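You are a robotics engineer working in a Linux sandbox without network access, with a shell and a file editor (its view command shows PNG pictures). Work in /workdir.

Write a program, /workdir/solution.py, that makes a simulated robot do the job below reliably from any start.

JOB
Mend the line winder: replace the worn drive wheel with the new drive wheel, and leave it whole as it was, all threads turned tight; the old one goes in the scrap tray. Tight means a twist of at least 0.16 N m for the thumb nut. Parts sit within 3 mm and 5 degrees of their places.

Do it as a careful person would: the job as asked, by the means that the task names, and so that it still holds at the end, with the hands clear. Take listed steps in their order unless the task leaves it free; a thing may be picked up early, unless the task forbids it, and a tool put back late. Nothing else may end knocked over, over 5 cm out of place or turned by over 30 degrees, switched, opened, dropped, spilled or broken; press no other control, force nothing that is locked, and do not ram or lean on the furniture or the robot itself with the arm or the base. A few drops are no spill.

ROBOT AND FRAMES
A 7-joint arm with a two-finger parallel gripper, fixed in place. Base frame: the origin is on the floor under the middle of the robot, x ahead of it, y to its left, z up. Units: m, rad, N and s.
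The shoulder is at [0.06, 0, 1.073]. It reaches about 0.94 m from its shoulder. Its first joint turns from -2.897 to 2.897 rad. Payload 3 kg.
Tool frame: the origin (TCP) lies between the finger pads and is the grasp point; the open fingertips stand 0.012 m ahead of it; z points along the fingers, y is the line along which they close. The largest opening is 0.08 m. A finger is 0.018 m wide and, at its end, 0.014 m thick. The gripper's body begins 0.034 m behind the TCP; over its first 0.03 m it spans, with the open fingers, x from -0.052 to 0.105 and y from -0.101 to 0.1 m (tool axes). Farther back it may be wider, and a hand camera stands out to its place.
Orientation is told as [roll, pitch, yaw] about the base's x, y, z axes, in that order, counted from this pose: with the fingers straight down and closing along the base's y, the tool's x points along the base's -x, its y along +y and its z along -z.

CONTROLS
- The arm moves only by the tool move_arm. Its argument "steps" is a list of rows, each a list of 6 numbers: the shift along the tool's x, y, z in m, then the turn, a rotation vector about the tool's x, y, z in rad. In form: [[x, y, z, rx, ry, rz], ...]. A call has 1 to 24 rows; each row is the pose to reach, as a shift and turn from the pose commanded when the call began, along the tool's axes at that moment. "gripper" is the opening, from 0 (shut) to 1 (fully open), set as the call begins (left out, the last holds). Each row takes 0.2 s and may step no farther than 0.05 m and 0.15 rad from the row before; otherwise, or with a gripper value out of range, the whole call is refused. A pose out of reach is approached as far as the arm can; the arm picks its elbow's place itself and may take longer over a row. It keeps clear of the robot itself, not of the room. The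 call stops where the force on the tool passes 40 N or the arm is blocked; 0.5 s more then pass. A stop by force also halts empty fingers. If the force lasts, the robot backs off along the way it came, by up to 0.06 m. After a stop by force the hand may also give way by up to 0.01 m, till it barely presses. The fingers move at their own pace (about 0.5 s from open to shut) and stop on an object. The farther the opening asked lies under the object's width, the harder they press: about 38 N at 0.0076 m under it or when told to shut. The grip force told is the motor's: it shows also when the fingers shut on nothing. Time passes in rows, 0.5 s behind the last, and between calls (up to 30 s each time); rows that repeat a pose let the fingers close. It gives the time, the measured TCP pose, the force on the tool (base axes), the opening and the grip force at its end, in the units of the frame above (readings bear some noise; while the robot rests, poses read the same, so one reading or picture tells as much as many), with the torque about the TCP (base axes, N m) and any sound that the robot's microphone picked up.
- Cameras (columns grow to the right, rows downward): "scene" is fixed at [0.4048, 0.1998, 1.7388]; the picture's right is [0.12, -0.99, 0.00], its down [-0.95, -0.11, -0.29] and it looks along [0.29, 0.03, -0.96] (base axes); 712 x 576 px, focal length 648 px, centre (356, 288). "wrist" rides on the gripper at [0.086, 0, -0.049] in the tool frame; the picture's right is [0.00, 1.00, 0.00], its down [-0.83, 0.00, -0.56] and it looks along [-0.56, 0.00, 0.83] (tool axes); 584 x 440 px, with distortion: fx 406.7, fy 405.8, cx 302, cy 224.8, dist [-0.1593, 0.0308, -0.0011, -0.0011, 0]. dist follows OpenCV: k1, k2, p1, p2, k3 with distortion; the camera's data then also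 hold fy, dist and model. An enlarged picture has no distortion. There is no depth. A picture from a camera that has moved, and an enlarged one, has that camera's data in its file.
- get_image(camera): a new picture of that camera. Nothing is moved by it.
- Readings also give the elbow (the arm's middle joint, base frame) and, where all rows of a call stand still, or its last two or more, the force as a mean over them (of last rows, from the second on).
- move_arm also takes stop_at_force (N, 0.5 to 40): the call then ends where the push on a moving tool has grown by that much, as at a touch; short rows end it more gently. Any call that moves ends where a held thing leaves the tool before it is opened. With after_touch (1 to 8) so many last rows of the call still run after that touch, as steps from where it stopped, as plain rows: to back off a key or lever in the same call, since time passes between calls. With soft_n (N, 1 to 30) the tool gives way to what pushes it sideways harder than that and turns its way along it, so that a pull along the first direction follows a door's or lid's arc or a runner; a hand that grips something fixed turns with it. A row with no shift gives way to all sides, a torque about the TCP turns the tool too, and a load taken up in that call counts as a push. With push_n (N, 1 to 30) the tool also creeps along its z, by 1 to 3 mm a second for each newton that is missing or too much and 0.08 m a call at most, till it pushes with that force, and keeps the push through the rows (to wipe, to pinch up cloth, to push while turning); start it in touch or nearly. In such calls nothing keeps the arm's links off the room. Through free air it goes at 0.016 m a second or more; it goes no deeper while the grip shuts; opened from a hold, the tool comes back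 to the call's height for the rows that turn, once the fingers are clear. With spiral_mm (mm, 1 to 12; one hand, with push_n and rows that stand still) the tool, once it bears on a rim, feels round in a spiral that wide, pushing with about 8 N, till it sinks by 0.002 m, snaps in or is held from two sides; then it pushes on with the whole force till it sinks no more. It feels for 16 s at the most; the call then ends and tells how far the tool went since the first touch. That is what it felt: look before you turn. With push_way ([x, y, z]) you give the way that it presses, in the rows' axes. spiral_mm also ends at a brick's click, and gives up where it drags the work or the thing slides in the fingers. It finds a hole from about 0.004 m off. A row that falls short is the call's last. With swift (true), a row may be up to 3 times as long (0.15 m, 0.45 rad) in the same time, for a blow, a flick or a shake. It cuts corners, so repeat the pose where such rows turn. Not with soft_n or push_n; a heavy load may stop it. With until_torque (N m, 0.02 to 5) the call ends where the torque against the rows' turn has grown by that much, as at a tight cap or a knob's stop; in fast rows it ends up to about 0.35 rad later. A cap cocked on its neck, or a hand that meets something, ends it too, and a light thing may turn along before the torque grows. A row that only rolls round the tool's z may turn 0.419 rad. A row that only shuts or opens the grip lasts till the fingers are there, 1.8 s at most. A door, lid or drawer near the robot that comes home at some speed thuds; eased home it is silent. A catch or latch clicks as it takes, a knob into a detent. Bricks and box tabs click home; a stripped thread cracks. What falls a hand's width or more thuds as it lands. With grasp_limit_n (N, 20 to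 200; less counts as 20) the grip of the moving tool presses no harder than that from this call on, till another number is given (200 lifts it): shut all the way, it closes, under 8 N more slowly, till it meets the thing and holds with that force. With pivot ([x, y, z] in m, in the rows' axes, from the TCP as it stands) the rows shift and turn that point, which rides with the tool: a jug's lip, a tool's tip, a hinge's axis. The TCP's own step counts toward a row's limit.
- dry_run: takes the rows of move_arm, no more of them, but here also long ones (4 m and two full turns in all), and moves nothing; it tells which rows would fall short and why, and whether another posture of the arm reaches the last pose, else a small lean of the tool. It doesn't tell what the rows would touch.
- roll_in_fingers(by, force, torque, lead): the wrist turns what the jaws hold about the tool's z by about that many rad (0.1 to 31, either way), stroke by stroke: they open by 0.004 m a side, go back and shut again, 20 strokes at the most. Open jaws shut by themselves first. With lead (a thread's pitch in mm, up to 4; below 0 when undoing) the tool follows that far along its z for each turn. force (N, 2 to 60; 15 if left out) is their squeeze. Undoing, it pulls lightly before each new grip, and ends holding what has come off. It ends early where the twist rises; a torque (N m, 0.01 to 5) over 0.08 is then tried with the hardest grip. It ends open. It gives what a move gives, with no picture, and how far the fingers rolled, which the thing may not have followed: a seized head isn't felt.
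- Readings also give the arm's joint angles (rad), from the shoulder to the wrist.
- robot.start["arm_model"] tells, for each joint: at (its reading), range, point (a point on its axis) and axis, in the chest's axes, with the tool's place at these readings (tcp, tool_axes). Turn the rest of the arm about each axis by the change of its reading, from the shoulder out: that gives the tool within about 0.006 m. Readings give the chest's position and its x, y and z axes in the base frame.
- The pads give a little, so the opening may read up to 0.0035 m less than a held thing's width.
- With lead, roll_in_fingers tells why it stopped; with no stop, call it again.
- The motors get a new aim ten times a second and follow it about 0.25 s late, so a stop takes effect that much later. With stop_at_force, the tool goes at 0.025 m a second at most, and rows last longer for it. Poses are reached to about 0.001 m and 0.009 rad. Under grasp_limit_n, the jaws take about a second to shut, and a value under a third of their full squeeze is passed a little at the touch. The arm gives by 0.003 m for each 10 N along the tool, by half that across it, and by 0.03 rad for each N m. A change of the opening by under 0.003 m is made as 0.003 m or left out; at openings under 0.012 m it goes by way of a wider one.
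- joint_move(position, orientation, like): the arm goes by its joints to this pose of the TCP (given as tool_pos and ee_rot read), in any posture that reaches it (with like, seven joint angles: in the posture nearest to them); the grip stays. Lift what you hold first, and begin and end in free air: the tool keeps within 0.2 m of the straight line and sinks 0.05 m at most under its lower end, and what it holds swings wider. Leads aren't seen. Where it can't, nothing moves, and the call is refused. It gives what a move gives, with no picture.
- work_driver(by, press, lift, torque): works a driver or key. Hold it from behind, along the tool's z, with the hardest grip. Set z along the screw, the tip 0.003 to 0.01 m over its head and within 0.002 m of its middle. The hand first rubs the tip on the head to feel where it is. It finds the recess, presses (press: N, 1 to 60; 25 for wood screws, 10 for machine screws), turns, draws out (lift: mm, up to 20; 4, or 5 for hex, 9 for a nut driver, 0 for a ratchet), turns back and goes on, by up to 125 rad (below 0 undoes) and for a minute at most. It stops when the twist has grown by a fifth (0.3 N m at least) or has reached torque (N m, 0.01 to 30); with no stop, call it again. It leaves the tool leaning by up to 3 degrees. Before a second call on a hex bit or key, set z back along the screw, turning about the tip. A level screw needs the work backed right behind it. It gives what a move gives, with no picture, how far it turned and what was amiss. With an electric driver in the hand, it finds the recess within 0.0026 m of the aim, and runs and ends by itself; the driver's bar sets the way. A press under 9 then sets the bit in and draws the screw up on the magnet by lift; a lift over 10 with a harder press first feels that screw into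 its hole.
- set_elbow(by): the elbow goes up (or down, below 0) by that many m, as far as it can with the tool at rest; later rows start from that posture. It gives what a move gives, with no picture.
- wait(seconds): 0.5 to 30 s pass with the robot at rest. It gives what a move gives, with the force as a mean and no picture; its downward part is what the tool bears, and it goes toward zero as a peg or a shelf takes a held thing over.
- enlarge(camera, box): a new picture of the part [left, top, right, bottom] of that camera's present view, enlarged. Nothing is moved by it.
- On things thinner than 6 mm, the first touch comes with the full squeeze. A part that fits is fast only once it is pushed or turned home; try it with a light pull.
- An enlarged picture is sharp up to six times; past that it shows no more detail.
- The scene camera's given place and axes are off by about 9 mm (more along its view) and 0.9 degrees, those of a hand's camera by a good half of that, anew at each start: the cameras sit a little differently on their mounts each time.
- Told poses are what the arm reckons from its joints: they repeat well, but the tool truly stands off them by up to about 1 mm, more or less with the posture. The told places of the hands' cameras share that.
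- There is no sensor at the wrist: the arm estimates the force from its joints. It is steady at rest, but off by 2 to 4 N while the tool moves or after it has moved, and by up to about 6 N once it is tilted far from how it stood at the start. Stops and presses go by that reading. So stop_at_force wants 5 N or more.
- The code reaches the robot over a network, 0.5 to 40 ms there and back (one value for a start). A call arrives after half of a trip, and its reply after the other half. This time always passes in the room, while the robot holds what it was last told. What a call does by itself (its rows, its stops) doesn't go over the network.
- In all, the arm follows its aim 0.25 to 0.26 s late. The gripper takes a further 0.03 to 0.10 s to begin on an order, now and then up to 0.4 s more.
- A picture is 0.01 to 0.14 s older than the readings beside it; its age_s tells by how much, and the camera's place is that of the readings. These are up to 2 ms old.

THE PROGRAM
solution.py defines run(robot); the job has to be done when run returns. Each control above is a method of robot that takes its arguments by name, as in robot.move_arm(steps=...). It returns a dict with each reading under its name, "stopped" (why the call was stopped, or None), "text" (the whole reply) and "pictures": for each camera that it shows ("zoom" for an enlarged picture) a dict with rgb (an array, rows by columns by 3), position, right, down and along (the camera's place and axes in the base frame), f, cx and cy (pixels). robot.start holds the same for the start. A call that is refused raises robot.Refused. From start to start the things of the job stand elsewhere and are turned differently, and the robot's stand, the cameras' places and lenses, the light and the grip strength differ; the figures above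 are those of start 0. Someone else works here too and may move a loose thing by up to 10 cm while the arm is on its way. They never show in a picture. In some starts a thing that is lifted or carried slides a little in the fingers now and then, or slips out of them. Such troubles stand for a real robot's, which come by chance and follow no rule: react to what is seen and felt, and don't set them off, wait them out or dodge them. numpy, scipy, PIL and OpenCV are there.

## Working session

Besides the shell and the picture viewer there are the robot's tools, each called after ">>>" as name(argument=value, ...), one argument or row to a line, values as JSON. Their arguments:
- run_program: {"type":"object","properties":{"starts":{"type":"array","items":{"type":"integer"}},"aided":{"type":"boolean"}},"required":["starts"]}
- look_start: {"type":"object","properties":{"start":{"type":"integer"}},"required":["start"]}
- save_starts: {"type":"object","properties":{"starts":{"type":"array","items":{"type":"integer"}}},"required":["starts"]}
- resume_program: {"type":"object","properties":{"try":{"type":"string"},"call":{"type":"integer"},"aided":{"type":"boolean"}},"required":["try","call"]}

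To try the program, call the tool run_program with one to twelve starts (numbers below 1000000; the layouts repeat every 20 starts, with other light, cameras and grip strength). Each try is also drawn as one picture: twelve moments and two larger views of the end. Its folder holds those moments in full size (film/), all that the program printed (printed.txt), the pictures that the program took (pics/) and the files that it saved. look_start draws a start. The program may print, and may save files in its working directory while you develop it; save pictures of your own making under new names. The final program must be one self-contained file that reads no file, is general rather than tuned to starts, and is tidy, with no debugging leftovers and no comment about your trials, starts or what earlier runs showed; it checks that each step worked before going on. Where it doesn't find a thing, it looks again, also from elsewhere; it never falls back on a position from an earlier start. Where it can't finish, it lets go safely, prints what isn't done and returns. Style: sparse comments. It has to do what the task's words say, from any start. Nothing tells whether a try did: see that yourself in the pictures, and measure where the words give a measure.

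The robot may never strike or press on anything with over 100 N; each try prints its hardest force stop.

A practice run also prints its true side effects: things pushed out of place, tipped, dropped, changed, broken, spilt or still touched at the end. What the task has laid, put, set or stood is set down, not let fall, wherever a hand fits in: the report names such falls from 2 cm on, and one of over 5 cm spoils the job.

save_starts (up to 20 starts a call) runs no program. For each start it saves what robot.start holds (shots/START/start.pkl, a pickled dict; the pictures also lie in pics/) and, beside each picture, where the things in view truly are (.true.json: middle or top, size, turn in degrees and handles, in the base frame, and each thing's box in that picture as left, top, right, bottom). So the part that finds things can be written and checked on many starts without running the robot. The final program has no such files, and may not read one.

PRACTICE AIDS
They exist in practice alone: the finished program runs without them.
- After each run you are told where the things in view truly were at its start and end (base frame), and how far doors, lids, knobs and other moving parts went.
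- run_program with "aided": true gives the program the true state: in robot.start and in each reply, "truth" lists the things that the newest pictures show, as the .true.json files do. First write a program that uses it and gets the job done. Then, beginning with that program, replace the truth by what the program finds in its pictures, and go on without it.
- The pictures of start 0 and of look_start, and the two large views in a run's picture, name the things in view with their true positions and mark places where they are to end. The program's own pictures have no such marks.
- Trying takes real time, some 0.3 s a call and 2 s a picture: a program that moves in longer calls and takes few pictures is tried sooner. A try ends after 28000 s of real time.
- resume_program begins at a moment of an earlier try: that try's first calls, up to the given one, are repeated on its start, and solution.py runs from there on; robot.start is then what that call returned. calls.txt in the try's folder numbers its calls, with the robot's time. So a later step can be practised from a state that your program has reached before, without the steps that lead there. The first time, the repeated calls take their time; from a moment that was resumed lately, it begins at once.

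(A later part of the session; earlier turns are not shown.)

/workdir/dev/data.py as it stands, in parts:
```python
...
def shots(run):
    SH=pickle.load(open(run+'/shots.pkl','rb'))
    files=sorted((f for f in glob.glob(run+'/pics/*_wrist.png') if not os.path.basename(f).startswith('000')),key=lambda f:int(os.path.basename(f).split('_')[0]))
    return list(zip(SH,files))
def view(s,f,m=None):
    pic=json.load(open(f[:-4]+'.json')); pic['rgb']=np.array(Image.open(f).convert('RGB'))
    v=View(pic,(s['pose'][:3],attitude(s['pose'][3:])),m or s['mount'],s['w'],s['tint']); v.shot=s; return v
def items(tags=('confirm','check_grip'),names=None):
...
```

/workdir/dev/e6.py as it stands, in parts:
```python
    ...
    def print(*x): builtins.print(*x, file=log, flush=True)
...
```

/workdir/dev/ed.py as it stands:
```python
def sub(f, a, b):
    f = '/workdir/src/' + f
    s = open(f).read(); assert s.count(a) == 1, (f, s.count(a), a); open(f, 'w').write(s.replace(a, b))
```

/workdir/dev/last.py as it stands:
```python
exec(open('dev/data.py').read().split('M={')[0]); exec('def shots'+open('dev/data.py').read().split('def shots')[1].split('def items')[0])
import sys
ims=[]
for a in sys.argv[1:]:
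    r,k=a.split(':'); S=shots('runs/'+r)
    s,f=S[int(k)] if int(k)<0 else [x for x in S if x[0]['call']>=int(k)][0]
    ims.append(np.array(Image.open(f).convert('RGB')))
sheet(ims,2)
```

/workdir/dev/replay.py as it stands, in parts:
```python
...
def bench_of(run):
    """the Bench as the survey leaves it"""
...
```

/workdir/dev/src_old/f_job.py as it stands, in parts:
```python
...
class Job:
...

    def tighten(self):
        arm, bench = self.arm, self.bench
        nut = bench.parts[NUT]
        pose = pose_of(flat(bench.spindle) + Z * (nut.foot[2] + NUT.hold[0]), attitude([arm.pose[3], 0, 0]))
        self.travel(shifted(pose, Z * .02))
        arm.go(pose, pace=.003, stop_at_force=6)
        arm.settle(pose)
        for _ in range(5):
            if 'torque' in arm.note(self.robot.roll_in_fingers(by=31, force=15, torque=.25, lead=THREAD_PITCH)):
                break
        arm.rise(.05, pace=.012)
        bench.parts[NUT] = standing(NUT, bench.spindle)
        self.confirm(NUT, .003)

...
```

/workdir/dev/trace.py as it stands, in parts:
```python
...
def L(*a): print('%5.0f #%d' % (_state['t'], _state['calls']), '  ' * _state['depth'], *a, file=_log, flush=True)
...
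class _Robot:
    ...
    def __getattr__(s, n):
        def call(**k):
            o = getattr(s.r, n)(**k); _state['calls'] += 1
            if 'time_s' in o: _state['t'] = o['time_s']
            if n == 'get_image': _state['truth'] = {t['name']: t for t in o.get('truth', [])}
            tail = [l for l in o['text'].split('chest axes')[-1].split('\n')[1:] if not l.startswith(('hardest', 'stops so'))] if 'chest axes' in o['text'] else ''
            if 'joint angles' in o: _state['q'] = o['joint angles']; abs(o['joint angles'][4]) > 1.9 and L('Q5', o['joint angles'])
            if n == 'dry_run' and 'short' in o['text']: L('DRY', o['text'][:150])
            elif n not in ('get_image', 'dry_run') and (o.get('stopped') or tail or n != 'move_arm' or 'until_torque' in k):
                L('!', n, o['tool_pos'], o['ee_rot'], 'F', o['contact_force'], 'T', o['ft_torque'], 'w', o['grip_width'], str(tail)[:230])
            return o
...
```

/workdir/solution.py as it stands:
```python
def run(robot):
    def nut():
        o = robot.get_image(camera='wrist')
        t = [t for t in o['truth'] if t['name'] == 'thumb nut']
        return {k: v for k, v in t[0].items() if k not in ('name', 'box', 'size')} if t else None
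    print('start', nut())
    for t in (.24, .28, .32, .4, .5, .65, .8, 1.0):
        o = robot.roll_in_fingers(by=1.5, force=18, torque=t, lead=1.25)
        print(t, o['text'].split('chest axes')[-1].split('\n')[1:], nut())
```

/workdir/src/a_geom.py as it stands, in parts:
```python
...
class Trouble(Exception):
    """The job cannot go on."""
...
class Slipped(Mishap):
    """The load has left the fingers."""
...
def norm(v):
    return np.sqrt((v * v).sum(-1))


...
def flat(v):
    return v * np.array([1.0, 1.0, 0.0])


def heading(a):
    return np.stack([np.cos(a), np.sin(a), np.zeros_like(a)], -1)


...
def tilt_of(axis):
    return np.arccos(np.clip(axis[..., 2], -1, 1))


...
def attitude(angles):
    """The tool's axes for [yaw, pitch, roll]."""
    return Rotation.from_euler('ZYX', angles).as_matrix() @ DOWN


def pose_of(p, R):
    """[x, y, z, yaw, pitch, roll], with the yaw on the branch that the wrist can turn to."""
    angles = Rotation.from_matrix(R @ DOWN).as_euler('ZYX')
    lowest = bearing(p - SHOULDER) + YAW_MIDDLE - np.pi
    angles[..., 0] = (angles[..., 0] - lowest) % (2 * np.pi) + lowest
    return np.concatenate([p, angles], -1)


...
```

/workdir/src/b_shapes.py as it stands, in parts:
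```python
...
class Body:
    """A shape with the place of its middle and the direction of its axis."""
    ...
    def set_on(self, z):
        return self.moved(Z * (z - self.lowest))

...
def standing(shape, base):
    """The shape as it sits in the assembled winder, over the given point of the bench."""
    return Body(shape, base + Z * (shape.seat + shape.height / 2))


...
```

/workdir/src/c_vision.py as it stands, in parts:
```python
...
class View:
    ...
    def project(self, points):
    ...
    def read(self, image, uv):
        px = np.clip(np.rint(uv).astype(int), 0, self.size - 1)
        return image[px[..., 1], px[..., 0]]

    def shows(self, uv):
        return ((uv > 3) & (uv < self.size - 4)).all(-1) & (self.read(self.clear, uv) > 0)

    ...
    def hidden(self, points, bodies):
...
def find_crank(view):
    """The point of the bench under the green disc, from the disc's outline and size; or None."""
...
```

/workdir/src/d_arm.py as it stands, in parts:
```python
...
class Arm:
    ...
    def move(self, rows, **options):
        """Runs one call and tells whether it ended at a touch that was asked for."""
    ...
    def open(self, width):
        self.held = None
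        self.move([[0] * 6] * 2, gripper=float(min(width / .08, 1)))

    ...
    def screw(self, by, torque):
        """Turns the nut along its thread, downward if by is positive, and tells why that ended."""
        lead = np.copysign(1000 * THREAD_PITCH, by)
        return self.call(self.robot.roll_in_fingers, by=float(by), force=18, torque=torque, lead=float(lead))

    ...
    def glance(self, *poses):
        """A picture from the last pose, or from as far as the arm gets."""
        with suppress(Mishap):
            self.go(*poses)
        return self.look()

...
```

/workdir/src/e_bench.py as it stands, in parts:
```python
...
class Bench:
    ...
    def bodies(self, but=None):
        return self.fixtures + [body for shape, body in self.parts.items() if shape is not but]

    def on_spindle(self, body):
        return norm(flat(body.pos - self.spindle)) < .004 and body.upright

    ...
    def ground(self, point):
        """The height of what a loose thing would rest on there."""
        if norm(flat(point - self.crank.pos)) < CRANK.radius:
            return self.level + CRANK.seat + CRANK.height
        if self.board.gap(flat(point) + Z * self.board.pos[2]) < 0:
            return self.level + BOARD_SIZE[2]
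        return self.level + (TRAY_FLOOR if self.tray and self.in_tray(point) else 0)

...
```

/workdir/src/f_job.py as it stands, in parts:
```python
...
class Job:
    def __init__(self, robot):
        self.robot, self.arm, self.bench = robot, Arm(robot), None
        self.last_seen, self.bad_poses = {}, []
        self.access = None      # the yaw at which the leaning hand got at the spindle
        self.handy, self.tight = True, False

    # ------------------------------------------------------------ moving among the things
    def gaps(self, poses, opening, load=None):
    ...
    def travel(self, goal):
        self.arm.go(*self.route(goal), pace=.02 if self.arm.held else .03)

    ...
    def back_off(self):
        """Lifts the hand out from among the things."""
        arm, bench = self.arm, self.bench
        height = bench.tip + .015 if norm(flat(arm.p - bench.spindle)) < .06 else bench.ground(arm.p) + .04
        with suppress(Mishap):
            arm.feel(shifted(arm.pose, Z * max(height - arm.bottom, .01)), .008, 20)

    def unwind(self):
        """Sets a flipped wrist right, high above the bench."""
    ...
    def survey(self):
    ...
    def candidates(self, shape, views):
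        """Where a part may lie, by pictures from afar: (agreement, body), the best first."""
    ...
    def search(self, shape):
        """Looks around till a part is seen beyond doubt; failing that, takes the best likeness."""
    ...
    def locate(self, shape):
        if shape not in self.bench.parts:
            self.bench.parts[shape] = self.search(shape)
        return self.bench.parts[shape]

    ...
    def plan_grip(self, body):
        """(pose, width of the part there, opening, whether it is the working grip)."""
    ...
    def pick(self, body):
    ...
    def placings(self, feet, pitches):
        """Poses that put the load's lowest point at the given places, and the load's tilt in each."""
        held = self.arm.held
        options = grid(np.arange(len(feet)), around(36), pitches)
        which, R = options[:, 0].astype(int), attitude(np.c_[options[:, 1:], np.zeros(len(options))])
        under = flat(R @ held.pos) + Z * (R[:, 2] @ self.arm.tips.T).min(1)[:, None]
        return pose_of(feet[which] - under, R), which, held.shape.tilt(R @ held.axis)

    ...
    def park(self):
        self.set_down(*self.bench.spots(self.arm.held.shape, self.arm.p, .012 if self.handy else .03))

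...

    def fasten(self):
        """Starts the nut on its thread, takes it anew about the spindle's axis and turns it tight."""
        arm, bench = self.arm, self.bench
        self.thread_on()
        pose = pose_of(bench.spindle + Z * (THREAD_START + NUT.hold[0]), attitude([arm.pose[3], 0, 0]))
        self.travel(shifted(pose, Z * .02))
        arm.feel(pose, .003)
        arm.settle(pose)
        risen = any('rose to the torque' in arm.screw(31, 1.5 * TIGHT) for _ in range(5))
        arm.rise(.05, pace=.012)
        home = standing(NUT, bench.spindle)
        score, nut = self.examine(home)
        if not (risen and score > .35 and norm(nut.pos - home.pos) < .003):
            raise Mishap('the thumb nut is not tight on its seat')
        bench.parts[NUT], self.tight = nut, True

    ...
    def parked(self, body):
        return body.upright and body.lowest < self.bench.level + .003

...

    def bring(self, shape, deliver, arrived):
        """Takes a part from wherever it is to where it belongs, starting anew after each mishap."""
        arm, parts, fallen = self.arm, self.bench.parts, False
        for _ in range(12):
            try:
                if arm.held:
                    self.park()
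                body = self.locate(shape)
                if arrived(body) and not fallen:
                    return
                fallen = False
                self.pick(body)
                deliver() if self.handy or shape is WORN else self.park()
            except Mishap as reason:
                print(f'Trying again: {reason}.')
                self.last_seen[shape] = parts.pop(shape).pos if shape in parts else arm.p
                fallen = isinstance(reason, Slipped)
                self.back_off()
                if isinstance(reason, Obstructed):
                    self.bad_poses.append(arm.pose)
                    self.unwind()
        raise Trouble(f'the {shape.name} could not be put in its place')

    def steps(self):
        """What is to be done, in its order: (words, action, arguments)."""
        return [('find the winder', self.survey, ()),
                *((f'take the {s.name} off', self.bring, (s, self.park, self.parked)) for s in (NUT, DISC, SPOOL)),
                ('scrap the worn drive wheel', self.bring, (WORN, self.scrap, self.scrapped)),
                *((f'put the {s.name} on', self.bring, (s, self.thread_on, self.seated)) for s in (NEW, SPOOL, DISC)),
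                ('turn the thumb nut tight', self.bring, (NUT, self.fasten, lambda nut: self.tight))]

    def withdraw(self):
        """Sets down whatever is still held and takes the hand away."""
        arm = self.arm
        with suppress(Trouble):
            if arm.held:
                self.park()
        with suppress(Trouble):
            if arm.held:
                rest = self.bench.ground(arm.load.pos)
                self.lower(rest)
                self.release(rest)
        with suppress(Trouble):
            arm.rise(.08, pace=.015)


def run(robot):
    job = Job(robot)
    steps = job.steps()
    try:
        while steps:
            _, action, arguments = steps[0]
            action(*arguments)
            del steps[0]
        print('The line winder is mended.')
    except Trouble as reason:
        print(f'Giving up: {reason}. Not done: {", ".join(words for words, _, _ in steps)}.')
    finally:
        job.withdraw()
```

```bash
cd /workdir; python - <<'E'
import glob,re
for r in sorted(glob.glob('runs/01[2-5]_*')):
    try: L=open(r+'/log.txt').read().split('\n')
    except: continue
    out=[]
    for l in L:
        if 'roll_in_fingers' in l:
            m=re.search(r"rolled: ([-\d.]+)', 'strokes: (\d+)'(.*)",l); z=re.search(r'fingers \[[^,]*,[^,]*, ([\d.]+)',l)
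            out.append('%.1f/%s%s'%(float(m[1]),m[2],'R' if 'rose' in m[3] else 'O' if 'come off' in m[3] else m[3][:40].strip(']')))
    cal=[l for l in L if 'calibrate -> (True' in l]
    lev=float(re.search(r'True, \[\S+ \S+ (\S+)\]',cal[0])[1]) if cal else 0
    ex=[l for l in L if 'examine -> ' in l and 'thumb' in l]
    e=re.search(r'\((\S+), thumb \[\S+ \S+ (\S+)\]',ex[-1]) if ex else None
    print(r[5:],' '.join(out), '| %s dz %.1f'%(e[1],(float(e[2])-lev-.125)*1e3) if e else '')
E
grep -h "TORQUE" runs/015*/log.txt | cut -c1-60
```

```text
  977 #410  TORQUE grip 35.3 0.005:0.40:-52.0 0.010:0.46:-52Traceback (most recent call last):
  File "<stdin>", line 9, in <module>
TypeError: 'NoneType' object is not subscriptable
```

```bash
cd /workdir; cat > dev/rolls.py <<'E'
import glob,re,sys
for r in sorted(glob.glob(sys.argv[1])):
    try: L=open(r+'/log.txt').read().split('\n')
    except: continue
    out=[]
    for l in L:
        if 'roll_in_fingers' in l:
            m=re.search(r"rolled: ([-\d.]+)', 'strokes: (\d+)'(.*)",l)
            out.append('%.1f/%s%s'%(float(m[1]),m[2],'R' if 'rose' in m[3] else 'O' if 'come off' in m[3] else m[3][:40].strip(']')) if m else '?')
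    cal=[l for l in L if 'calibrate -> (True' in l]
    lev=float(re.search(r'True, \[\S+ \S+ (\S+)\]',cal[0])[1]) if cal else 0
    ex=[l for l in L if 'examine -> ' in l and 'thumb' in l]
    e=re.search(r'\((\S+), thumb \[\S+ \S+ (\S+)\]',ex[-1]) if ex else None
    print(r[5:],' '.join(out), '| %s dz %.1f'%(e[1],(float(e[2])-lev-.125)*1e3) if e else '')
E
python dev/rolls.py 'runs/01[2-5]_*'
```

```text
012_start101 ? ? ? ? ? ? | 0.6969 dz -1.1
012_start102 ? ? ? ? ? ? ? ? ? ? ? ? ? ? ? ? ? ? ? ? ? ? ? ? ? ? ? ? ? ? ? ? ? ? ? ? ? ? ? ? ? ? ? ? ? ? ? ? ? ? ? ? ? ? ? ? ? ? ? ? ? ? ? ? ? ? ? ? | 0.7135 dz 4.5
012_start103 ? ? ? ? ? ? | 0.7046 dz -0.9
012_start104 ? ? ? ? ? ? | 0.7167 dz -0.6
012_start105 ? ? ? ? ? ? | 0.7071 dz -0.6
012_start106 ? ? ? ? ? ? ? ? ? ? | 0.7310 dz 0.1
012_start13 ? ? ? ? ? ? ? | 0.7878 dz -0.9
012_start16 ? ? ? ? | 0.8477 dz -118.4
013_start107 ? ? ? | 0.7386 dz -118.4
013_start108 ? ? ? | 0.8162 dz -117.6
013_start109 ? ? ? | 0.8368 dz -117.8
013_start110 ? ? ? | 0.6091 dz -117.5
013_start111 ? ? ? ? | 0.6416 dz -118.1
013_start112 ? ? ? | 0.8336 dz -117.7
013_start114 ? ? ? | 0.7633 dz -117.6
013_start115 ? ? ? | 0.8540 dz -123.3
014_start120 -15.4/6 -15.7/6 -9.4/4O 18.5/7 15.7/6 3.5/4R | 0.8537 dz 0.5
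014_start127 -15.2/6 -15.9/6 -12.6/5 -3.1/3 18.5/7 15.7/6 3.5/4R | 0.7802 dz 0.0
014_start128 -15.5/6 -15.7/6 -9.4/4O 18.7/7 15.7/6 2.4/3R | 0.7646 dz 0.2
014_start129 -15.5/6 -15.7/6 -9.4/4O 18.7/7 15.7/6 2.4/3R | 0.7844 dz 1.0
014_start130 -15.7/6 -15.7/6 -9.4/4O 18.7/7 15.7/6 2.4/3R | 0.7634 dz 0.4
014_start131 -15.5/6 -15.7/6 -12.6/5O 18.5/7 15.7/6 3.2/4R | 0.7521 dz 0.1
014_start132 -15.4/6 -15.9/6 -9.4/4O 18.5/7 15.7/6 3.2/4R | 0.7617 dz -1.2
014_start134 -15.5/6 -15.7/6 -9.4/4O 18.7/7 15.7/6 3.3/4R | 0.6834 dz 0.0
014_start135 -15.0/6 -16.0/6 -11.1/6 -4.6/3O 18.3/7 15.7/6 3.6/4R | 0.7334 dz 0.3
014_start137 -15.5/6 -15.7/6 -9.4/4O 18.7/7 15.7/6 3.2/4R | 0.7192 dz -1.5
014_start138 -15.7/6 -15.5/6 -12.7/5O -9.5/5 18.9/7 15.7/6 2.4/3R | 0.8038 dz -0.6
014_start139 -15.2/6 -15.9/6 -12.6/5O 18.3/7 15.7/6 3.6/4R | 0.7959 dz 0.2
015_start140 -15.2/6 -15.9/6 -12.6/5O | 0.7246 dz -109.6
015_start141 -15.5/6 -15.7/6 -9.4/4O | 0.8379 dz -118.1
015_start142 -15.2/6 -15.9/6 -9.4/4O | 0.2786 dz -128.0
015_start143 -15.5/6 -15.7/6 -9.4/4O | 0.6470 dz -110.1
015_start144 -15.7/6 -15.5/6 -12.6/5 -2.9/3 18.7/7 15.7/6 3.2/4R | 0.8058 dz -0.5
015_start145 -15.5/6 -15.7/6 -12.6/5O | 0.5529 dz -109.6
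```

```bash
cd /workdir; python - <<'E'
exec(open('dev/ed.py').read())
sub('f_job.py','''    def fasten(self):
''','''    def tighten(self):
        """Turns the nut down till it resists, then harder; the fingers may slip at that, if the nut stays firm."""
        def resists(by, times):
            return 'rose to the torque' in self.arm.screw(by, times * TIGHT)

        return any(resists(31, 1.25) and (resists(1, 1.6) or resists(1, 1.25)) for _ in range(5))

    def fasten(self):
''')
sub('f_job.py',"risen = any('rose to the torque' in arm.screw(31, 1.5 * TIGHT) for _ in range(5))","firm = self.tighten()")
sub('f_job.py',"if not (risen and","if not (firm and")
E
cat > dev/falls.py <<'E'
import glob,re,sys,numpy as np
for r in sorted(glob.glob(sys.argv[1])):
    try: L=open(r+'/log.txt').read().split('\n')
    except: continue
    cal=[l for l in L if 'calibrate -> (True' in l]
    if not cal: continue
    m=re.search(r'True, \[(.*?)\], \[(.*?)\]',cal[0]); sp,cr=(np.array(m[k].split(),float) for k in (1,2))
    a=(cr-sp)/np.linalg.norm(cr-sp); b=np.cross(a,[0,0,1]); b*=np.sign(b@sp)
    uv=lambda p:'u%.3f v%.3f h%.3f'%((p-sp)@a,(p-sp)@b,p[2]-sp[2])
    last=-9
    for i,l in enumerate(L):
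        if 'RAISED' in l and 'slipped' in l and i>last+3:
            last=i
            at=[x for x in L[:i] if '! move_arm' in x][-1]; p=np.array(re.search(r'move_arm \[(.*?)\]',at)[1].split(','),float)
            e=[x for x in L[i:] if 'search -> ' in x]
            q=re.search(r'-> (\w+) \[(.*?)\] tilt (\d+)',e[0]) if e else None
            print(r[5:],l.split()[0],l.split('the ')[1][:10],'at',uv(p),'->',(uv(np.array(q[2].split(),float)),q[3]) if q else None)
E
python dev/falls.py 'runs/0*'
```

```text
012_start104 485 thumb nut  at u0.000 v-0.000 h0.119 -> ('u-0.091 v0.047 h0.007', '0')
012_start16 554 thumb nut  at u-0.071 v-0.091 h0.095 -> ('u-0.099 v-0.095 h0.007', '0')
014_start128 509 thumb nut  at u-0.100 v-0.047 h0.117 -> ('u-0.101 v-0.047 h0.007', '0')
014_start135 564 thumb nut  at u-0.140 v-0.117 h0.095 -> ('u-0.139 v-0.127 h0.007', '0')Traceback (most recent call last):
  File "/workdir/dev/falls.py", line 14, in <module>
    at=[x for x in L[:i] if '! move_arm' in x][-1]; p=np.array(re.search(r'move_arm \[(.*?)\]',at)[1].split(','),float)
       ~~~~~~~~~~~~~~~~~~~~~~~~~~~~~~~~~~~~~~~^^^^
IndexError: list index out of range
```

```bash
cd /workdir; sed -i "s/at=\[x for x in L\[:i\] if '! move_arm' in x\]\[-1\]; p=.*/at=[x for x in L[max(i-3,0):i] if '! move_arm' in x]; p=np.array(re.search(r'move_arm \\\\[(.*?)\\\\]',at[-1])[1].split(','),float) if at else sp/" dev/falls.py; python dev/falls.py 'runs/0*'; grep -l "Trying" runs/01[24]*/printed.txt | while read f; do echo $f; sort $f | uniq -c; done
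```

```text
012_start104 485 thumb nut  at u0.000 v0.000 h0.000 -> ('u-0.091 v0.047 h0.007', '0')
012_start16 554 thumb nut  at u-0.071 v-0.091 h0.095 -> ('u-0.099 v-0.095 h0.007', '0')
014_start128 509 thumb nut  at u-0.100 v-0.047 h0.117 -> ('u-0.101 v-0.047 h0.007', '0')
014_start135 564 thumb nut  at u-0.140 v-0.117 h0.095 -> ('u-0.139 v-0.127 h0.007', '0')
014_start138 260 thumb nut  at u0.000 v0.000 h0.000 -> ('u-0.001 v-0.001 h0.132', '2')
015_start142 281 thumb nut  at u-0.071 v-0.091 h0.086 -> ('u-0.070 v-0.089 h0.007', '0')
015_start142 334 thumb nut  at u-0.037 v-0.129 h0.087 -> ('u-0.051 v-0.122 h0.007', '0')
015_start142 379 thumb nut  at u-0.053 v-0.124 h0.087 -> ('u-0.052 v-0.122 h0.007', '0')
015_start144 335 thumb nut  at u-0.039 v-0.135 h0.107 -> ('u-0.046 v-0.131 h0.015', '90')
015_start144 389 thumb nut  at u-0.059 v-0.093 h0.098 -> ('u-0.083 v-0.044 h0.007', '180')
015_start144 507 thumb nut  at u-0.083 v-0.015 h0.120 -> ('u-0.132 v-0.010 h0.007', '0')
015_start145 356 thumb nut  at u-0.091 v-0.051 h0.122 -> ('u-0.113 v-0.058 h0.007', '180')
015_start145 466 thumb nut  at u-0.082 v-0.087 h0.098 -> ('u-0.041 v-0.156 h0.007', '180')
015_start145 505 thumb nut  at u-0.060 v-0.130 h0.050 -> ('u-0.034 v-0.149 h0.007', '180')
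runs/012_start101/printed.txt
      1 The line winder is mended.
      1 Trying again: the wound spool is not where it was.
runs/012_start102/printed.txt
      1 Giving up: the thumb nut could not be put in its place. Not done: turn the thumb nut tight.
      1 Trying again: the clamp disc is not where it was.
      1 Trying again: the fingers missed the clamp disc.
      1 Trying again: the thumb nut does not go down the spindle.
     11 Trying again: the thumb nut is not tight on its seat.
runs/012_start103/printed.txt
      1 The line winder is mended.
      1 Trying again: the wound spool does not go down the spindle.
runs/012_start104/printed.txt
      1 The line winder is mended.
      1 Trying again: the thumb nut slipped from the fingers.
runs/012_start106/printed.txt
      1 The line winder is mended.
      1 Trying again: the thumb nut does not come off.
runs/012_start13/printed.txt
      1 The line winder is mended.
      1 Trying again: the new drive wheel does not go down the spindle.
runs/012_start16/printed.txt
      1 Giving up: the thumb nut could not be put in its place. Not done: turn the thumb nut tight.
      1 Trying again: the thumb nut does not go down the spindle.
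      1 Trying again: the thumb nut slipped from the fingers.
     10 Trying again: there is no place to set the thumb nut down.
runs/014_start128/printed.txt
      1 The line winder is mended.
      1 Trying again: the thumb nut is not where it was.
      1 Trying again: the thumb nut slipped from the fingers.
runs/014_start130/printed.txt
      1 The line winder is mended.
      1 Trying again: the thumb nut is not where it was.
runs/014_start135/printed.txt
      1 The line winder is mended.
      1 Trying again: the thumb nut is not where it was.
      1 Trying again: the thumb nut slipped from the fingers.
runs/014_start138/printed.txt
      1 The line winder is mended.
      1 Trying again: the thumb nut slipped from the fingers.
      1 Trying again: the wound spool is not where it was.
```

```bash
cd /workdir; cat > dev/t20.py <<'E'
exec(open('dev/replay.py').read())
import sys
rng=np.random.default_rng(int(sys.argv[1]))
def place(arm,pose): arm.pose=np.array(pose); arm.p=arm.pose[:3]; arm.R=attitude(arm.pose[3:])
tot=collections.Counter()
for run in sorted(glob.glob('runs/014_*'))[int(sys.argv[1])::2]:
    job=bench_of(run); B=job.bench; arm=job.arm=Arm.__new__(Arm); arm.mount=job.mount; arm.can_reach=lambda *a:True
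    job.bad_poses=[]; job.access=None; job.handy=True
    job.route=lambda g:[g]; shape=NUT
    for n in range(24):
        B.parts={s:standing(s,B.spindle) for s in STACK if s is not NUT}
        while True:
            p=B.spindle+heading(rng.uniform(0,6.3))*rng.uniform(.03,.12)
            axis=[-Z,heading(rng.uniform(0,6.3)),Z,Z,-Z,Z][n%6]
            b=Body(shape,p,axis).set_on(B.ground(p))
            if min(t.gap(b.hull+Z*.001).min() for t in B.bodies()+B.obstacles)>0: break
        out='%s u%.3f v%.3f h%.3f r%.2f: %3.0f'%(run[-3:],(p-B.spindle)@B.along,(p-B.spindle)@B.back,b.lowest-B.level,norm(flat(p-SHOULDER)),np.degrees(tilt_of(b.axis)))
        place(arm,pose_of(B.spindle+Z*.3,attitude([1,0,0]))); arm.held=None; arm.width=.06
        B.parts[shape]=b
        for k,gone in enumerate(([],[DISC,SPOOL],[WORN])):
            for s in gone: del B.parts[s]
            try: job.plan_grip(b); break
            except Cramped: pass
        else: k=3
        tot[k]+=1
        if k: print(out,['','tall','all','NEVER'][k],flush=True)
print(tot)
E
cat src/*.py > solution.py; (ulimit -v 3500000; OMP_NUM_THREADS=1 timeout 550 python dev/t20.py 0 > /tmp/a0.txt 2>&1 & OMP_NUM_THREADS=1 timeout 550 python dev/t20.py 1 > /tmp/a1.txt 2>&1; wait); cat /tmp/a0.txt /tmp/a1.txt
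```

```text
120 u0.034 v0.102 h0.000 r0.83: 180 NEVER
120 u-0.000 v0.090 h0.000 r0.83:   0 tall
120 u-0.071 v0.058 h0.000 r0.82:  90 NEVER
120 u-0.027 v0.101 h0.000 r0.85: 180 tall
120 u0.072 v0.082 h0.000 r0.80:  90 NEVER
120 u0.052 v0.102 h0.000 r0.82: 180 NEVER
120 u-0.011 v0.086 h0.000 r0.83:   0 all
120 u-0.038 v0.015 h0.020 r0.77: 180 tall
120 u-0.049 v0.083 h0.000 r0.84:   0 NEVER
128 u0.020 v-0.049 h0.020 r0.60:  90 all
128 u0.013 v-0.046 h0.020 r0.60:   0 all
130 u0.013 v-0.045 h0.020 r0.56: 180 all
132 u-0.039 v0.037 h0.020 r0.77:   0 tall
132 u0.051 v0.106 h0.000 r0.79:   0 tall
132 u-0.024 v0.076 h0.000 r0.80:  90 NEVER
132 u0.021 v0.053 h0.020 r0.76:   0 all
135 u0.008 v0.047 h0.020 r0.79: 180 NEVER
135 u-0.045 v0.006 h0.020 r0.79:   0 tall
135 u-0.015 v0.057 h0.020 r0.81:   0 NEVER
135 u0.024 v0.063 h0.020 r0.79:   0 tall
135 u0.019 v0.048 h0.020 r0.78: 180 NEVER
135 u-0.109 v-0.015 h0.000 r0.82:  90 tall
135 u-0.037 v0.042 h0.020 r0.81:   0 NEVER
135 u0.009 v0.049 h0.020 r0.79:  90 NEVER
135 u-0.082 v0.047 h0.000 r0.84:   0 NEVER
138 u-0.000 v0.085 h0.000 r0.73:  90 NEVER
138 u0.036 v0.094 h0.000 r0.72: 180 NEVER
138 u0.009 v-0.048 h0.020 r0.61:   0 tall
138 u-0.026 v0.031 h0.020 r0.70: 180 tall
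138 u-0.023 v0.086 h0.000 r0.74:  90 NEVER
138 u0.034 v0.094 h0.000 r0.72:  90 NEVER
138 u0.017 v-0.044 h0.020 r0.61:   0 all
Counter({0: 112, 3: 16, 1: 10, 2: 6})
127 u-0.052 v0.027 h0.020 r0.79:  90 tall
127 u-0.056 v0.080 h0.000 r0.84:   0 tall
127 u-0.081 v0.051 h0.000 r0.83:   0 tall
127 u-0.034 v0.081 h0.000 r0.83:   0 all
127 u-0.037 v0.024 h0.020 r0.78: 180 tall
127 u0.016 v0.062 h0.020 r0.79:   0 tall
127 u-0.036 v0.039 h0.020 r0.79: 180 tall
127 u-0.010 v0.086 h0.000 r0.82:   0 all
127 u-0.037 v0.036 h0.020 r0.79:  90 all
127 u-0.017 v0.050 h0.020 r0.79:   0 tall
127 u-0.005 v0.048 h0.020 r0.78:   0 all
129 u-0.041 v-0.007 h0.020 r0.69:  90 tall
129 u0.086 v-0.080 h0.000 r0.56:   0 NEVER
129 u0.001 v0.050 h0.020 r0.72:   0 tall
129 u-0.025 v0.039 h0.020 r0.72: 180 tall
129 u0.014 v-0.042 h0.020 r0.63:  90 NEVER
129 u-0.022 v0.040 h0.020 r0.72:   0 tall
129 u0.008 v-0.053 h0.020 r0.62:  90 tall
131 u-0.027 v0.059 h0.020 r0.78: 180 tall
131 u-0.017 v0.032 h0.020 r0.75:  90 tall
131 u0.024 v0.082 h0.000 r0.78:  90 NEVER
131 u-0.010 v0.048 h0.020 r0.76:   0 tall
134 u0.011 v0.054 h0.020 r0.72: 180 tall
134 u0.029 v0.108 h0.000 r0.76: 180 NEVER
134 u0.022 v0.092 h0.000 r0.75:  90 NEVER
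134 u-0.027 v0.036 h0.020 r0.72:  90 all
134 u-0.026 v0.037 h0.020 r0.72: 180 tall
137 u0.034 v0.098 h0.000 r0.78: 180 NEVER
137 u0.077 v-0.083 h0.000 r0.59:   0 NEVER
137 u-0.044 v0.024 h0.020 r0.74:  90 all
137 u0.025 v0.101 h0.000 r0.78:  90 NEVER
137 u-0.012 v0.041 h0.020 r0.74:  90 all
137 u-0.028 v0.081 h0.000 r0.78: 180 tall
137 u0.009 v0.083 h0.000 r0.77:   0 tall
139 u0.047 v0.102 h0.000 r0.86: 180 NEVER
139 u0.023 v0.115 h0.000 r0.88:   0 NEVER
139 u0.016 v0.116 h0.000 r0.88: 180 NEVER
139 u-0.111 v0.014 h0.000 r0.85:  90 tall
139 u-0.039 v0.045 h0.020 r0.84:   0 NEVER
139 u-0.087 v0.053 h0.000 r0.87:   0 NEVER
139 u-0.085 v0.062 h0.000 r0.88: 180 NEVER
139 u-0.047 v0.051 h0.020 r0.85:   0 NEVER
139 u-0.010 v0.096 h0.000 r0.87:   0 NEVER
139 u-0.022 v0.036 h0.020 r0.83: 180 NEVER
139 u0.003 v0.091 h0.000 r0.86: 180 NEVER
139 u-0.052 v0.056 h0.020 r0.86:  90 NEVER
139 u-0.025 v0.039 h0.020 r0.83: 180 NEVER
139 u-0.020 v0.034 h0.020 r0.82:   0 NEVER
Counter({0: 96, 3: 21, 1: 20, 2: 7})
```

```bash
cd /workdir; python - <<'E'
exec(open('dev/ed.py').read())
s=open('src/f_job.py').read()
i=s.index('    def bring(self'); j=s.index('    def withdraw(self')
s=s[:i]+'''    def bring(self, shape, deliver, arrived):
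        """Takes a part from wherever it is to where it belongs, starting anew after each mishap."""
        arm, parts, mishap = self.arm, self.bench.parts, None
        for _ in range(12):
            try:
                if arm.held:
                    self.park()
                body = self.locate(shape)
                if arrived(body) and mishap is not Slipped:
                    return
                self.pick(body)
                (deliver if self.handy or shape is WORN else self.park)()
                mishap = None
            except Mishap as reason:
                if mishap is type(reason) is Cramped:
                    raise
                print(f'Trying again: {reason}.')
                mishap = type(reason)
                self.last_seen[shape] = parts.pop(shape).pos if shape in parts else arm.p
                self.back_off()
                if mishap is Obstructed:
                    self.bad_poses.append(arm.pose)
                    self.unwind()
        raise Trouble(f'the {shape.name} could not be put in its place')

    def plan(self, mounted=(NUT, DISC, SPOOL), strays=()):
        """The steps in their order: (words, shape, how it is delivered, whether it has arrived)."""
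        def fetched(body):
            return self.parked(body) and all(norm(body.pos - stray.pos) > .02 for stray in strays)

        return [*((f'take the {s.name} off', s, self.park, self.parked) for s in mounted),
                ('scrap the worn drive wheel', WORN, self.scrap, self.scrapped),
                *((f'fetch the {b.shape.name}', b.shape, self.park, fetched) for b in strays if b.shape is not WORN),
                *((f'put the {s.name} on', s, self.thread_on, self.seated) for s in (NEW, SPOOL, DISC)),
                ('turn the thumb nut tight', NUT, self.fasten, lambda nut: self.tight)]

    def work(self):
        """Does the steps. A part that has strayed too close to the spindle is fetched once that is bare."""
        self.survey()
        parts, strays = self.bench.parts, {}
        while self.steps:
            _, shape, deliver, arrived = self.steps[0]
            try:
                self.bring(shape, deliver, arrived)
                del self.steps[0]
            except Cramped as reason:
                if shape in strays:
                    raise
                print(f'Making room: {reason}.')
                strays[shape] = parts[shape]
                mounted = [s for s in (NUT, DISC, SPOOL, NEW) if s in parts and self.bench.on_spindle(parts[s])]
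                self.steps = self.plan(mounted, strays.values())

'''+s[j:]
i=s.index('def run(robot)')
s=s[:i]+'''def run(robot):
    job = Job(robot)
    try:
        job.work()
        print('The line winder is mended.')
    except Trouble as reason:
        print(f'Giving up: {reason}. Not done: {", ".join(step[0] for step in job.steps)}.')
    finally:
        job.withdraw()
'''
open('src/f_job.py','w').write(s)
sub('f_job.py',"        self.handy, self.tight = True, False\n","        self.handy, self.tight, self.steps = True, False, self.plan()\n")
sub('../dev/trace.py',"            if 'joint angles' in o: _state","            if k.get('gripper') == 0 and not _state.get('g'): _state['g'] = 1; L('GRIP', o['grasp_force'])\n            if 'joint angles' in o: _state")
E
cat src/*.py dev/trace.py > solution.py; python -m pyflakes solution.py; awk 'length>122' src/*.py; cat dev/lib.py | head -30
```

```text
            yield find_crank(arm.glance(pose_of(flat(SHOULDER) + .5 * heading(side) + Z * height, attitude([side, 0, 0]))))
            clear = self.gaps(self.placings(flat(arm.p)[None] + Z * self.bench.level, pitches)[0][:len(pitches)], arm.grip)
import glob,pickle,json,time
for f in sorted(glob.glob('/workdir/src/*.py')): exec(compile(open(f).read(),f,'exec'))
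def overlay(view,bodies,half=90,K=3,centre=None):
    im=cv2.resize(view.rgb,None,fx=K,fy=K,interpolation=cv2.INTER_CUBIC)
    for b in bodies:
        P,_=view.outline(b,[o for o in bodies if o is not b])
        for p in view.project(b.to_world(P)): cv2.circle(im,tuple(int(round(a)) for a in (p+.5)*K-.5),1,(0,255,255),-1)
    c=view.project(bodies[0].pos) if centre is None else centre
    c=np.clip(c,half,view.size-half)
    return cv2.getRectSubPix(im,(int(2*half*K),int(2*half*K)),tuple(float(a) for a in c*K))
def sheet(ims,cols,name='/workdir/pics/a.png'):
    h=max(i.shape[0] for i in ims); w=max(i.shape[1] for i in ims)
    W=np.zeros((h*((len(ims)+cols-1)//cols),w*cols,3),np.uint8)
    for k,i in enumerate(ims): W[(k//cols)*h:(k//cols)*h+i.shape[0],(k%cols)*w:(k%cols)*w+i.shape[1]]=i
    cv2.imwrite(name,W[:,:,::-1])
import os
from scipy.optimize import least_squares
from PIL import Image
def load(run,mount=None):
    """the wrist views of a run, in order"""
    SH=pickle.load(open(run+'/shots.pkl','rb')); out=[]
    files=sorted((f for f in glob.glob(run+'/pics/*_wrist.png') if not os.path.basename(f).startswith('000')),key=lambda f:int(os.path.basename(f).split('_')[0]))
    for s,f in zip(SH,files):
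        pic=json.load(open(f[:-4]+'.json')); pic['rgb']=np.array(Image.open(f).convert('RGB'))
        v=View(pic,(s['pose'][:3],attitude(s['pose'][3:])),mount or s['mount'],s['w'],s.get('tint',np.zeros(2))); v.shot=s; v.file=f; out.append(v)
    return out
np.set_printoptions(suppress=True,precision=4,linewidth=160)
SHAPES={s.name:s for s in (NUT,DISC,SPOOL,NEW,WORN)}
python3.13: No module named pyflakes
```

```bash
cd /workdir; cat > dev/t21.py <<'E'
exec(open('dev/replay.py').read())
import sys
tot=collections.Counter()
for run in sorted(glob.glob('runs/01[2345]_*'))[int(sys.argv[1])::2]:
    try: job=bench_of(run)
    except Exception as e: print(run,'skip',e); continue
    B=job.bench; S=shots(run); L=open(run+'/log.txt').read().split('\n')
    off=B.spindle-np.r_[[h['truth']['wound spool']['centre'] for h,f in S if 'wound spool' in h['truth']][0][:2],.74]
    shape=NEW; n=0
    for l in L:
        m=re.search(r'#(\d+) +search ([a-z ]+)$',l)
        if m: shape=SHAPES[m[2]]
        m=re.search(r'#(\d+) +candidates ->',l)
        if not m: continue
        sh=[x for x in S if x[0]['call']==int(m[1])]
        if not sh or n>7: continue
        h,f=sh[0]; T=h['truth']
        if shape.name not in T: continue
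        v=view(h,f,job.mount); v.tint=job.tint
        c=np.array(T[shape.name]['centre'])+off
        if not v.shows(v.project(c)): continue
        B.parts={SHAPES[k]:Body(SHAPES[k],np.array(t['centre'])+off) for k,t in T.items() if k in SHAPES and k!=shape.name and t.get('tilt',0)<3}
        t0=time.time(); F=job.candidates(shape,[v]); n+=1
        rank=[i for i,(s,b) in enumerate(F) if norm(b.pos-c)<.012]
        ok=bool(rank) and rank[0]<2 and F[rank[0]][0]>.25; tot[ok]+=1
        if not ok or rank[0] or F[0][0]<.33: print(run[5:],m[1],shape.name[:5],'tilt',T[shape.name].get('tilt'),'rank',rank[:1],[round(s,2) for s,b in F[:3]],'hid',v.hidden(c[None],B.bodies()),'%.0fs'%(time.time()-t0),flush=True)
print(tot)
E
(ulimit -v 3500000; OMP_NUM_THREADS=1 timeout 550 python dev/t21.py 0 > /tmp/a0.txt 2>&1 & OMP_NUM_THREADS=1 timeout 550 python dev/t21.py 1 > /tmp/a1.txt 2>&1; wait); cat /tmp/a0.txt /tmp/a1.txt
```

```text
013_start114 139 wound tilt 0 rank [] [np.float64(0.24), np.float64(0.19), np.float64(0.1)] hid [False] 1s
013_start114 142 wound tilt 0 rank [] [np.float64(0.08), np.float64(0.0)] hid [False] 1s
013_start114 148 wound tilt 0 rank [] [np.float64(0.14), np.float64(0.13), np.float64(0.11)] hid [ True] 1s
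Counter({np.True_: 70, False: 3})
012_start102 80 clamp tilt 0 rank [] [np.float64(0.57), np.float64(0.08)] hid [ True] 0s
012_start102 95 clamp tilt 0 rank [] [np.float64(0.57), np.float64(0.55), np.float64(0.35)] hid [ True] 1s
015_start141 210 new d tilt 90 rank [1] [np.float64(0.71), np.float64(0.64)] hid [False] 0s
Counter({np.True_: 73, False: 2})
```

```bash
cd /workdir; dev/lg 013_start114 225 330 150 | grep -v "match ->" | head -40; python dev/last.py 013_start114:139 013_start114:142
```

```text
  260 #38    ! roll_in_fingers [0.7034, 0.1946, 0.8862] [0.0, -0.002, -2.264] F [-1.1, 0.7, -1.4] w 0.0288 ['fingers rolled: -12.566\nstrokes: 5\nit h
  262 #41  park
  267 #44    DROP ('thumb nut', False) from [0.803 0.166 0.861] rel spindle [0.099 -0.028 0.121] tilt 0
  269 #45    ! move_arm [0.8032, 0.1661, 0.8315] [0.007, -0.003, 2.613] F [-1.5, 0.6, -0.8] w 0.0584 ['heard: thud']
  269 #45  park RAISED Mishap test drop
  269 #45  back_off
  270 #46  search thumb nut
  273 #49    candidates -> ((0.0627, thumb [0.7046 0.1938 0.8663] tilt 0 err[-98.4 27.8 119.3] tt 0))
  276 #52    candidates -> ((0.5632, thumb [1.0541 -0.1719 0.7548] tilt 77 err[251.1 -337.9 7.8] tt 0), (0.5193, thumb [0.9296 -0.1586 0.7548] tilt 73
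  276 #52    examine thumb [1.0541 -0.1719 0.7548] tilt 77 err[251.1 -337.9 7.8] tt 0
  282 #58    examine -> (0.4758, thumb [1.0453 -0.1758 0.7427] tilt 73 err[242.3 -341.8 -4.3] tt 0)
  282 #58    examine thumb [0.9296 -0.1586 0.7548] tilt 73 err[126.6 -324.6 7.8] tt 0
  288 #64    examine -> (0.5129, thumb [0.9276 -0.1594 0.7410] tilt 92 err[124.6 -325.4 -6.0] tt 0)
  295 #67    candidates -> ((0.7361, thumb [0.8066 0.1608 0.7491] tilt 156 err[3.6 -5.2 2.1] tt 0), (0.7242, thumb [0.8065 0.1608 0.7491] tilt 155 err
  295 #67    examine thumb [0.8066 0.1608 0.7491] tilt 156 err[3.6 -5.2 2.1] tt 0
  312 #75    examine -> (0.7633, thumb [0.8034 0.1652 0.7474] tilt 0 err[0.4 -0.8 0.4] tt 0)
  312 #75  search -> thumb [0.8034 0.1652 0.7474] tilt 0 err[0.4 -0.8 0.4] tt 0
  312 #75  pick clamp [0.7039 0.1942 0.8524] tilt 0 err[-0.1 0.2 0.4] tt 0
  312 #76    plan_grip -> ([0.704 0.194 0.860 -1.047 0.000 0.000], 0.0365, True)
  326 #87  park
  329 #90    DROP ('clamp disc', False) from [0.713 0.126 0.895] rel spindle [0.009 -0.068 0.155] tilt 0
  330 #91    ! move_arm [0.7164, 0.0929, 0.9025] [0.0, 0.009, -0.731] F [-1.7, 0.0, -0.5] w 0.0672 ['heard: thud']
  330 #91  park RAISED Mishap test drop
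  330 #91  back_off
```

View /workdir/pics/a.png

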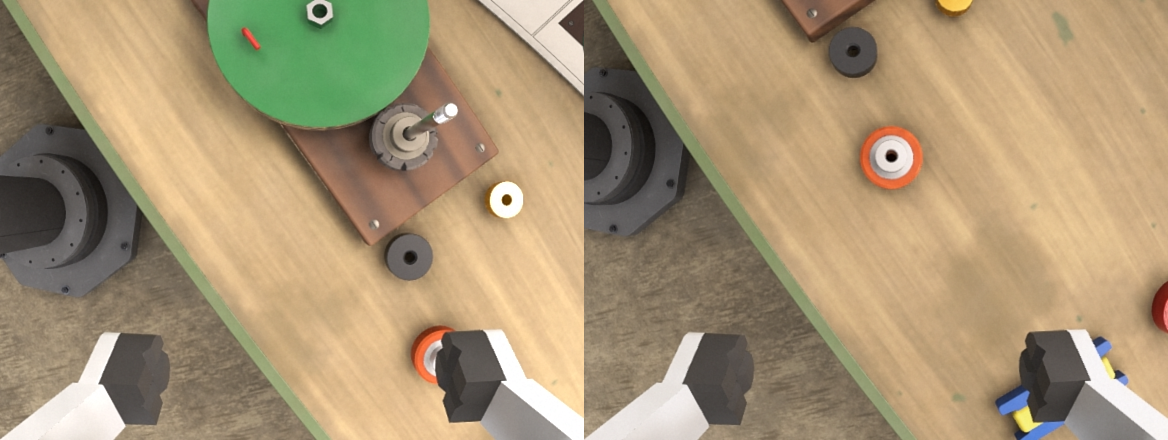

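```bash
cd /workdir; python - <<'E'
exec(open('dev/ed.py').read())
sub('f_job.py','''            yield find_crank(arm.glance(pose_of(flat(SHOULDER) + .5 * heading(side) + Z * height, attitude([side, 0, 0]))))
''','''            yield find_crank(arm.glance(np.r_[flat(SHOULDER) + .5 * heading(side) + Z * height, side, 0, 0]))
''')
sub('f_job.py','''            clear = self.gaps(self.placings(flat(arm.p)[None] + Z * self.bench.level, pitches)[0][:len(pitches)], arm.grip)
            pitches = pitches[clear[:, 0] > -.001]
''','''            poses, _, _ = self.placings(flat(arm.p)[None] + Z * self.bench.level, pitches)
            pitches = pitches[self.gaps(poses[:len(pitches)], arm.grip)[:, 0] > -.001]
''')
E
cat > dev/cramp.py <<'E'

_done = []
def _drop(self):
    arm, b = self.arm, self.bench
    _done.append(1)
    p = b.spindle + b.along * -.022 + b.back * .043 + Z * .14
    self.travel(np.r_[p + Z * .04, arm.pose[3:]]); arm.go(np.r_[p, arm.pose[3:]], pace=.01)
    arm.held = None
    arm.move([[0] * 6] * 3, gripper=.5)
    L('DROP')
    raise Slipped('test drop')
_park, _fasten = Job.park, Job.fasten
_late = lambda self: int(abs(self.arm.mount[0]).sum() * 1e7) % 2
def _p(self): (_drop if self.arm.held.shape is NUT and not _done and not _late(self) else _park)(self)
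def _fa(self): (_drop if not _done else _fasten)(self)
Job.park, Job.fasten = _p, _fa
E
cat src/*.py dev/trace.py dev/cramp.py > solution.py; python -c "import ast;ast.parse(open('solution.py').read())"
```

```text
(no output)
```

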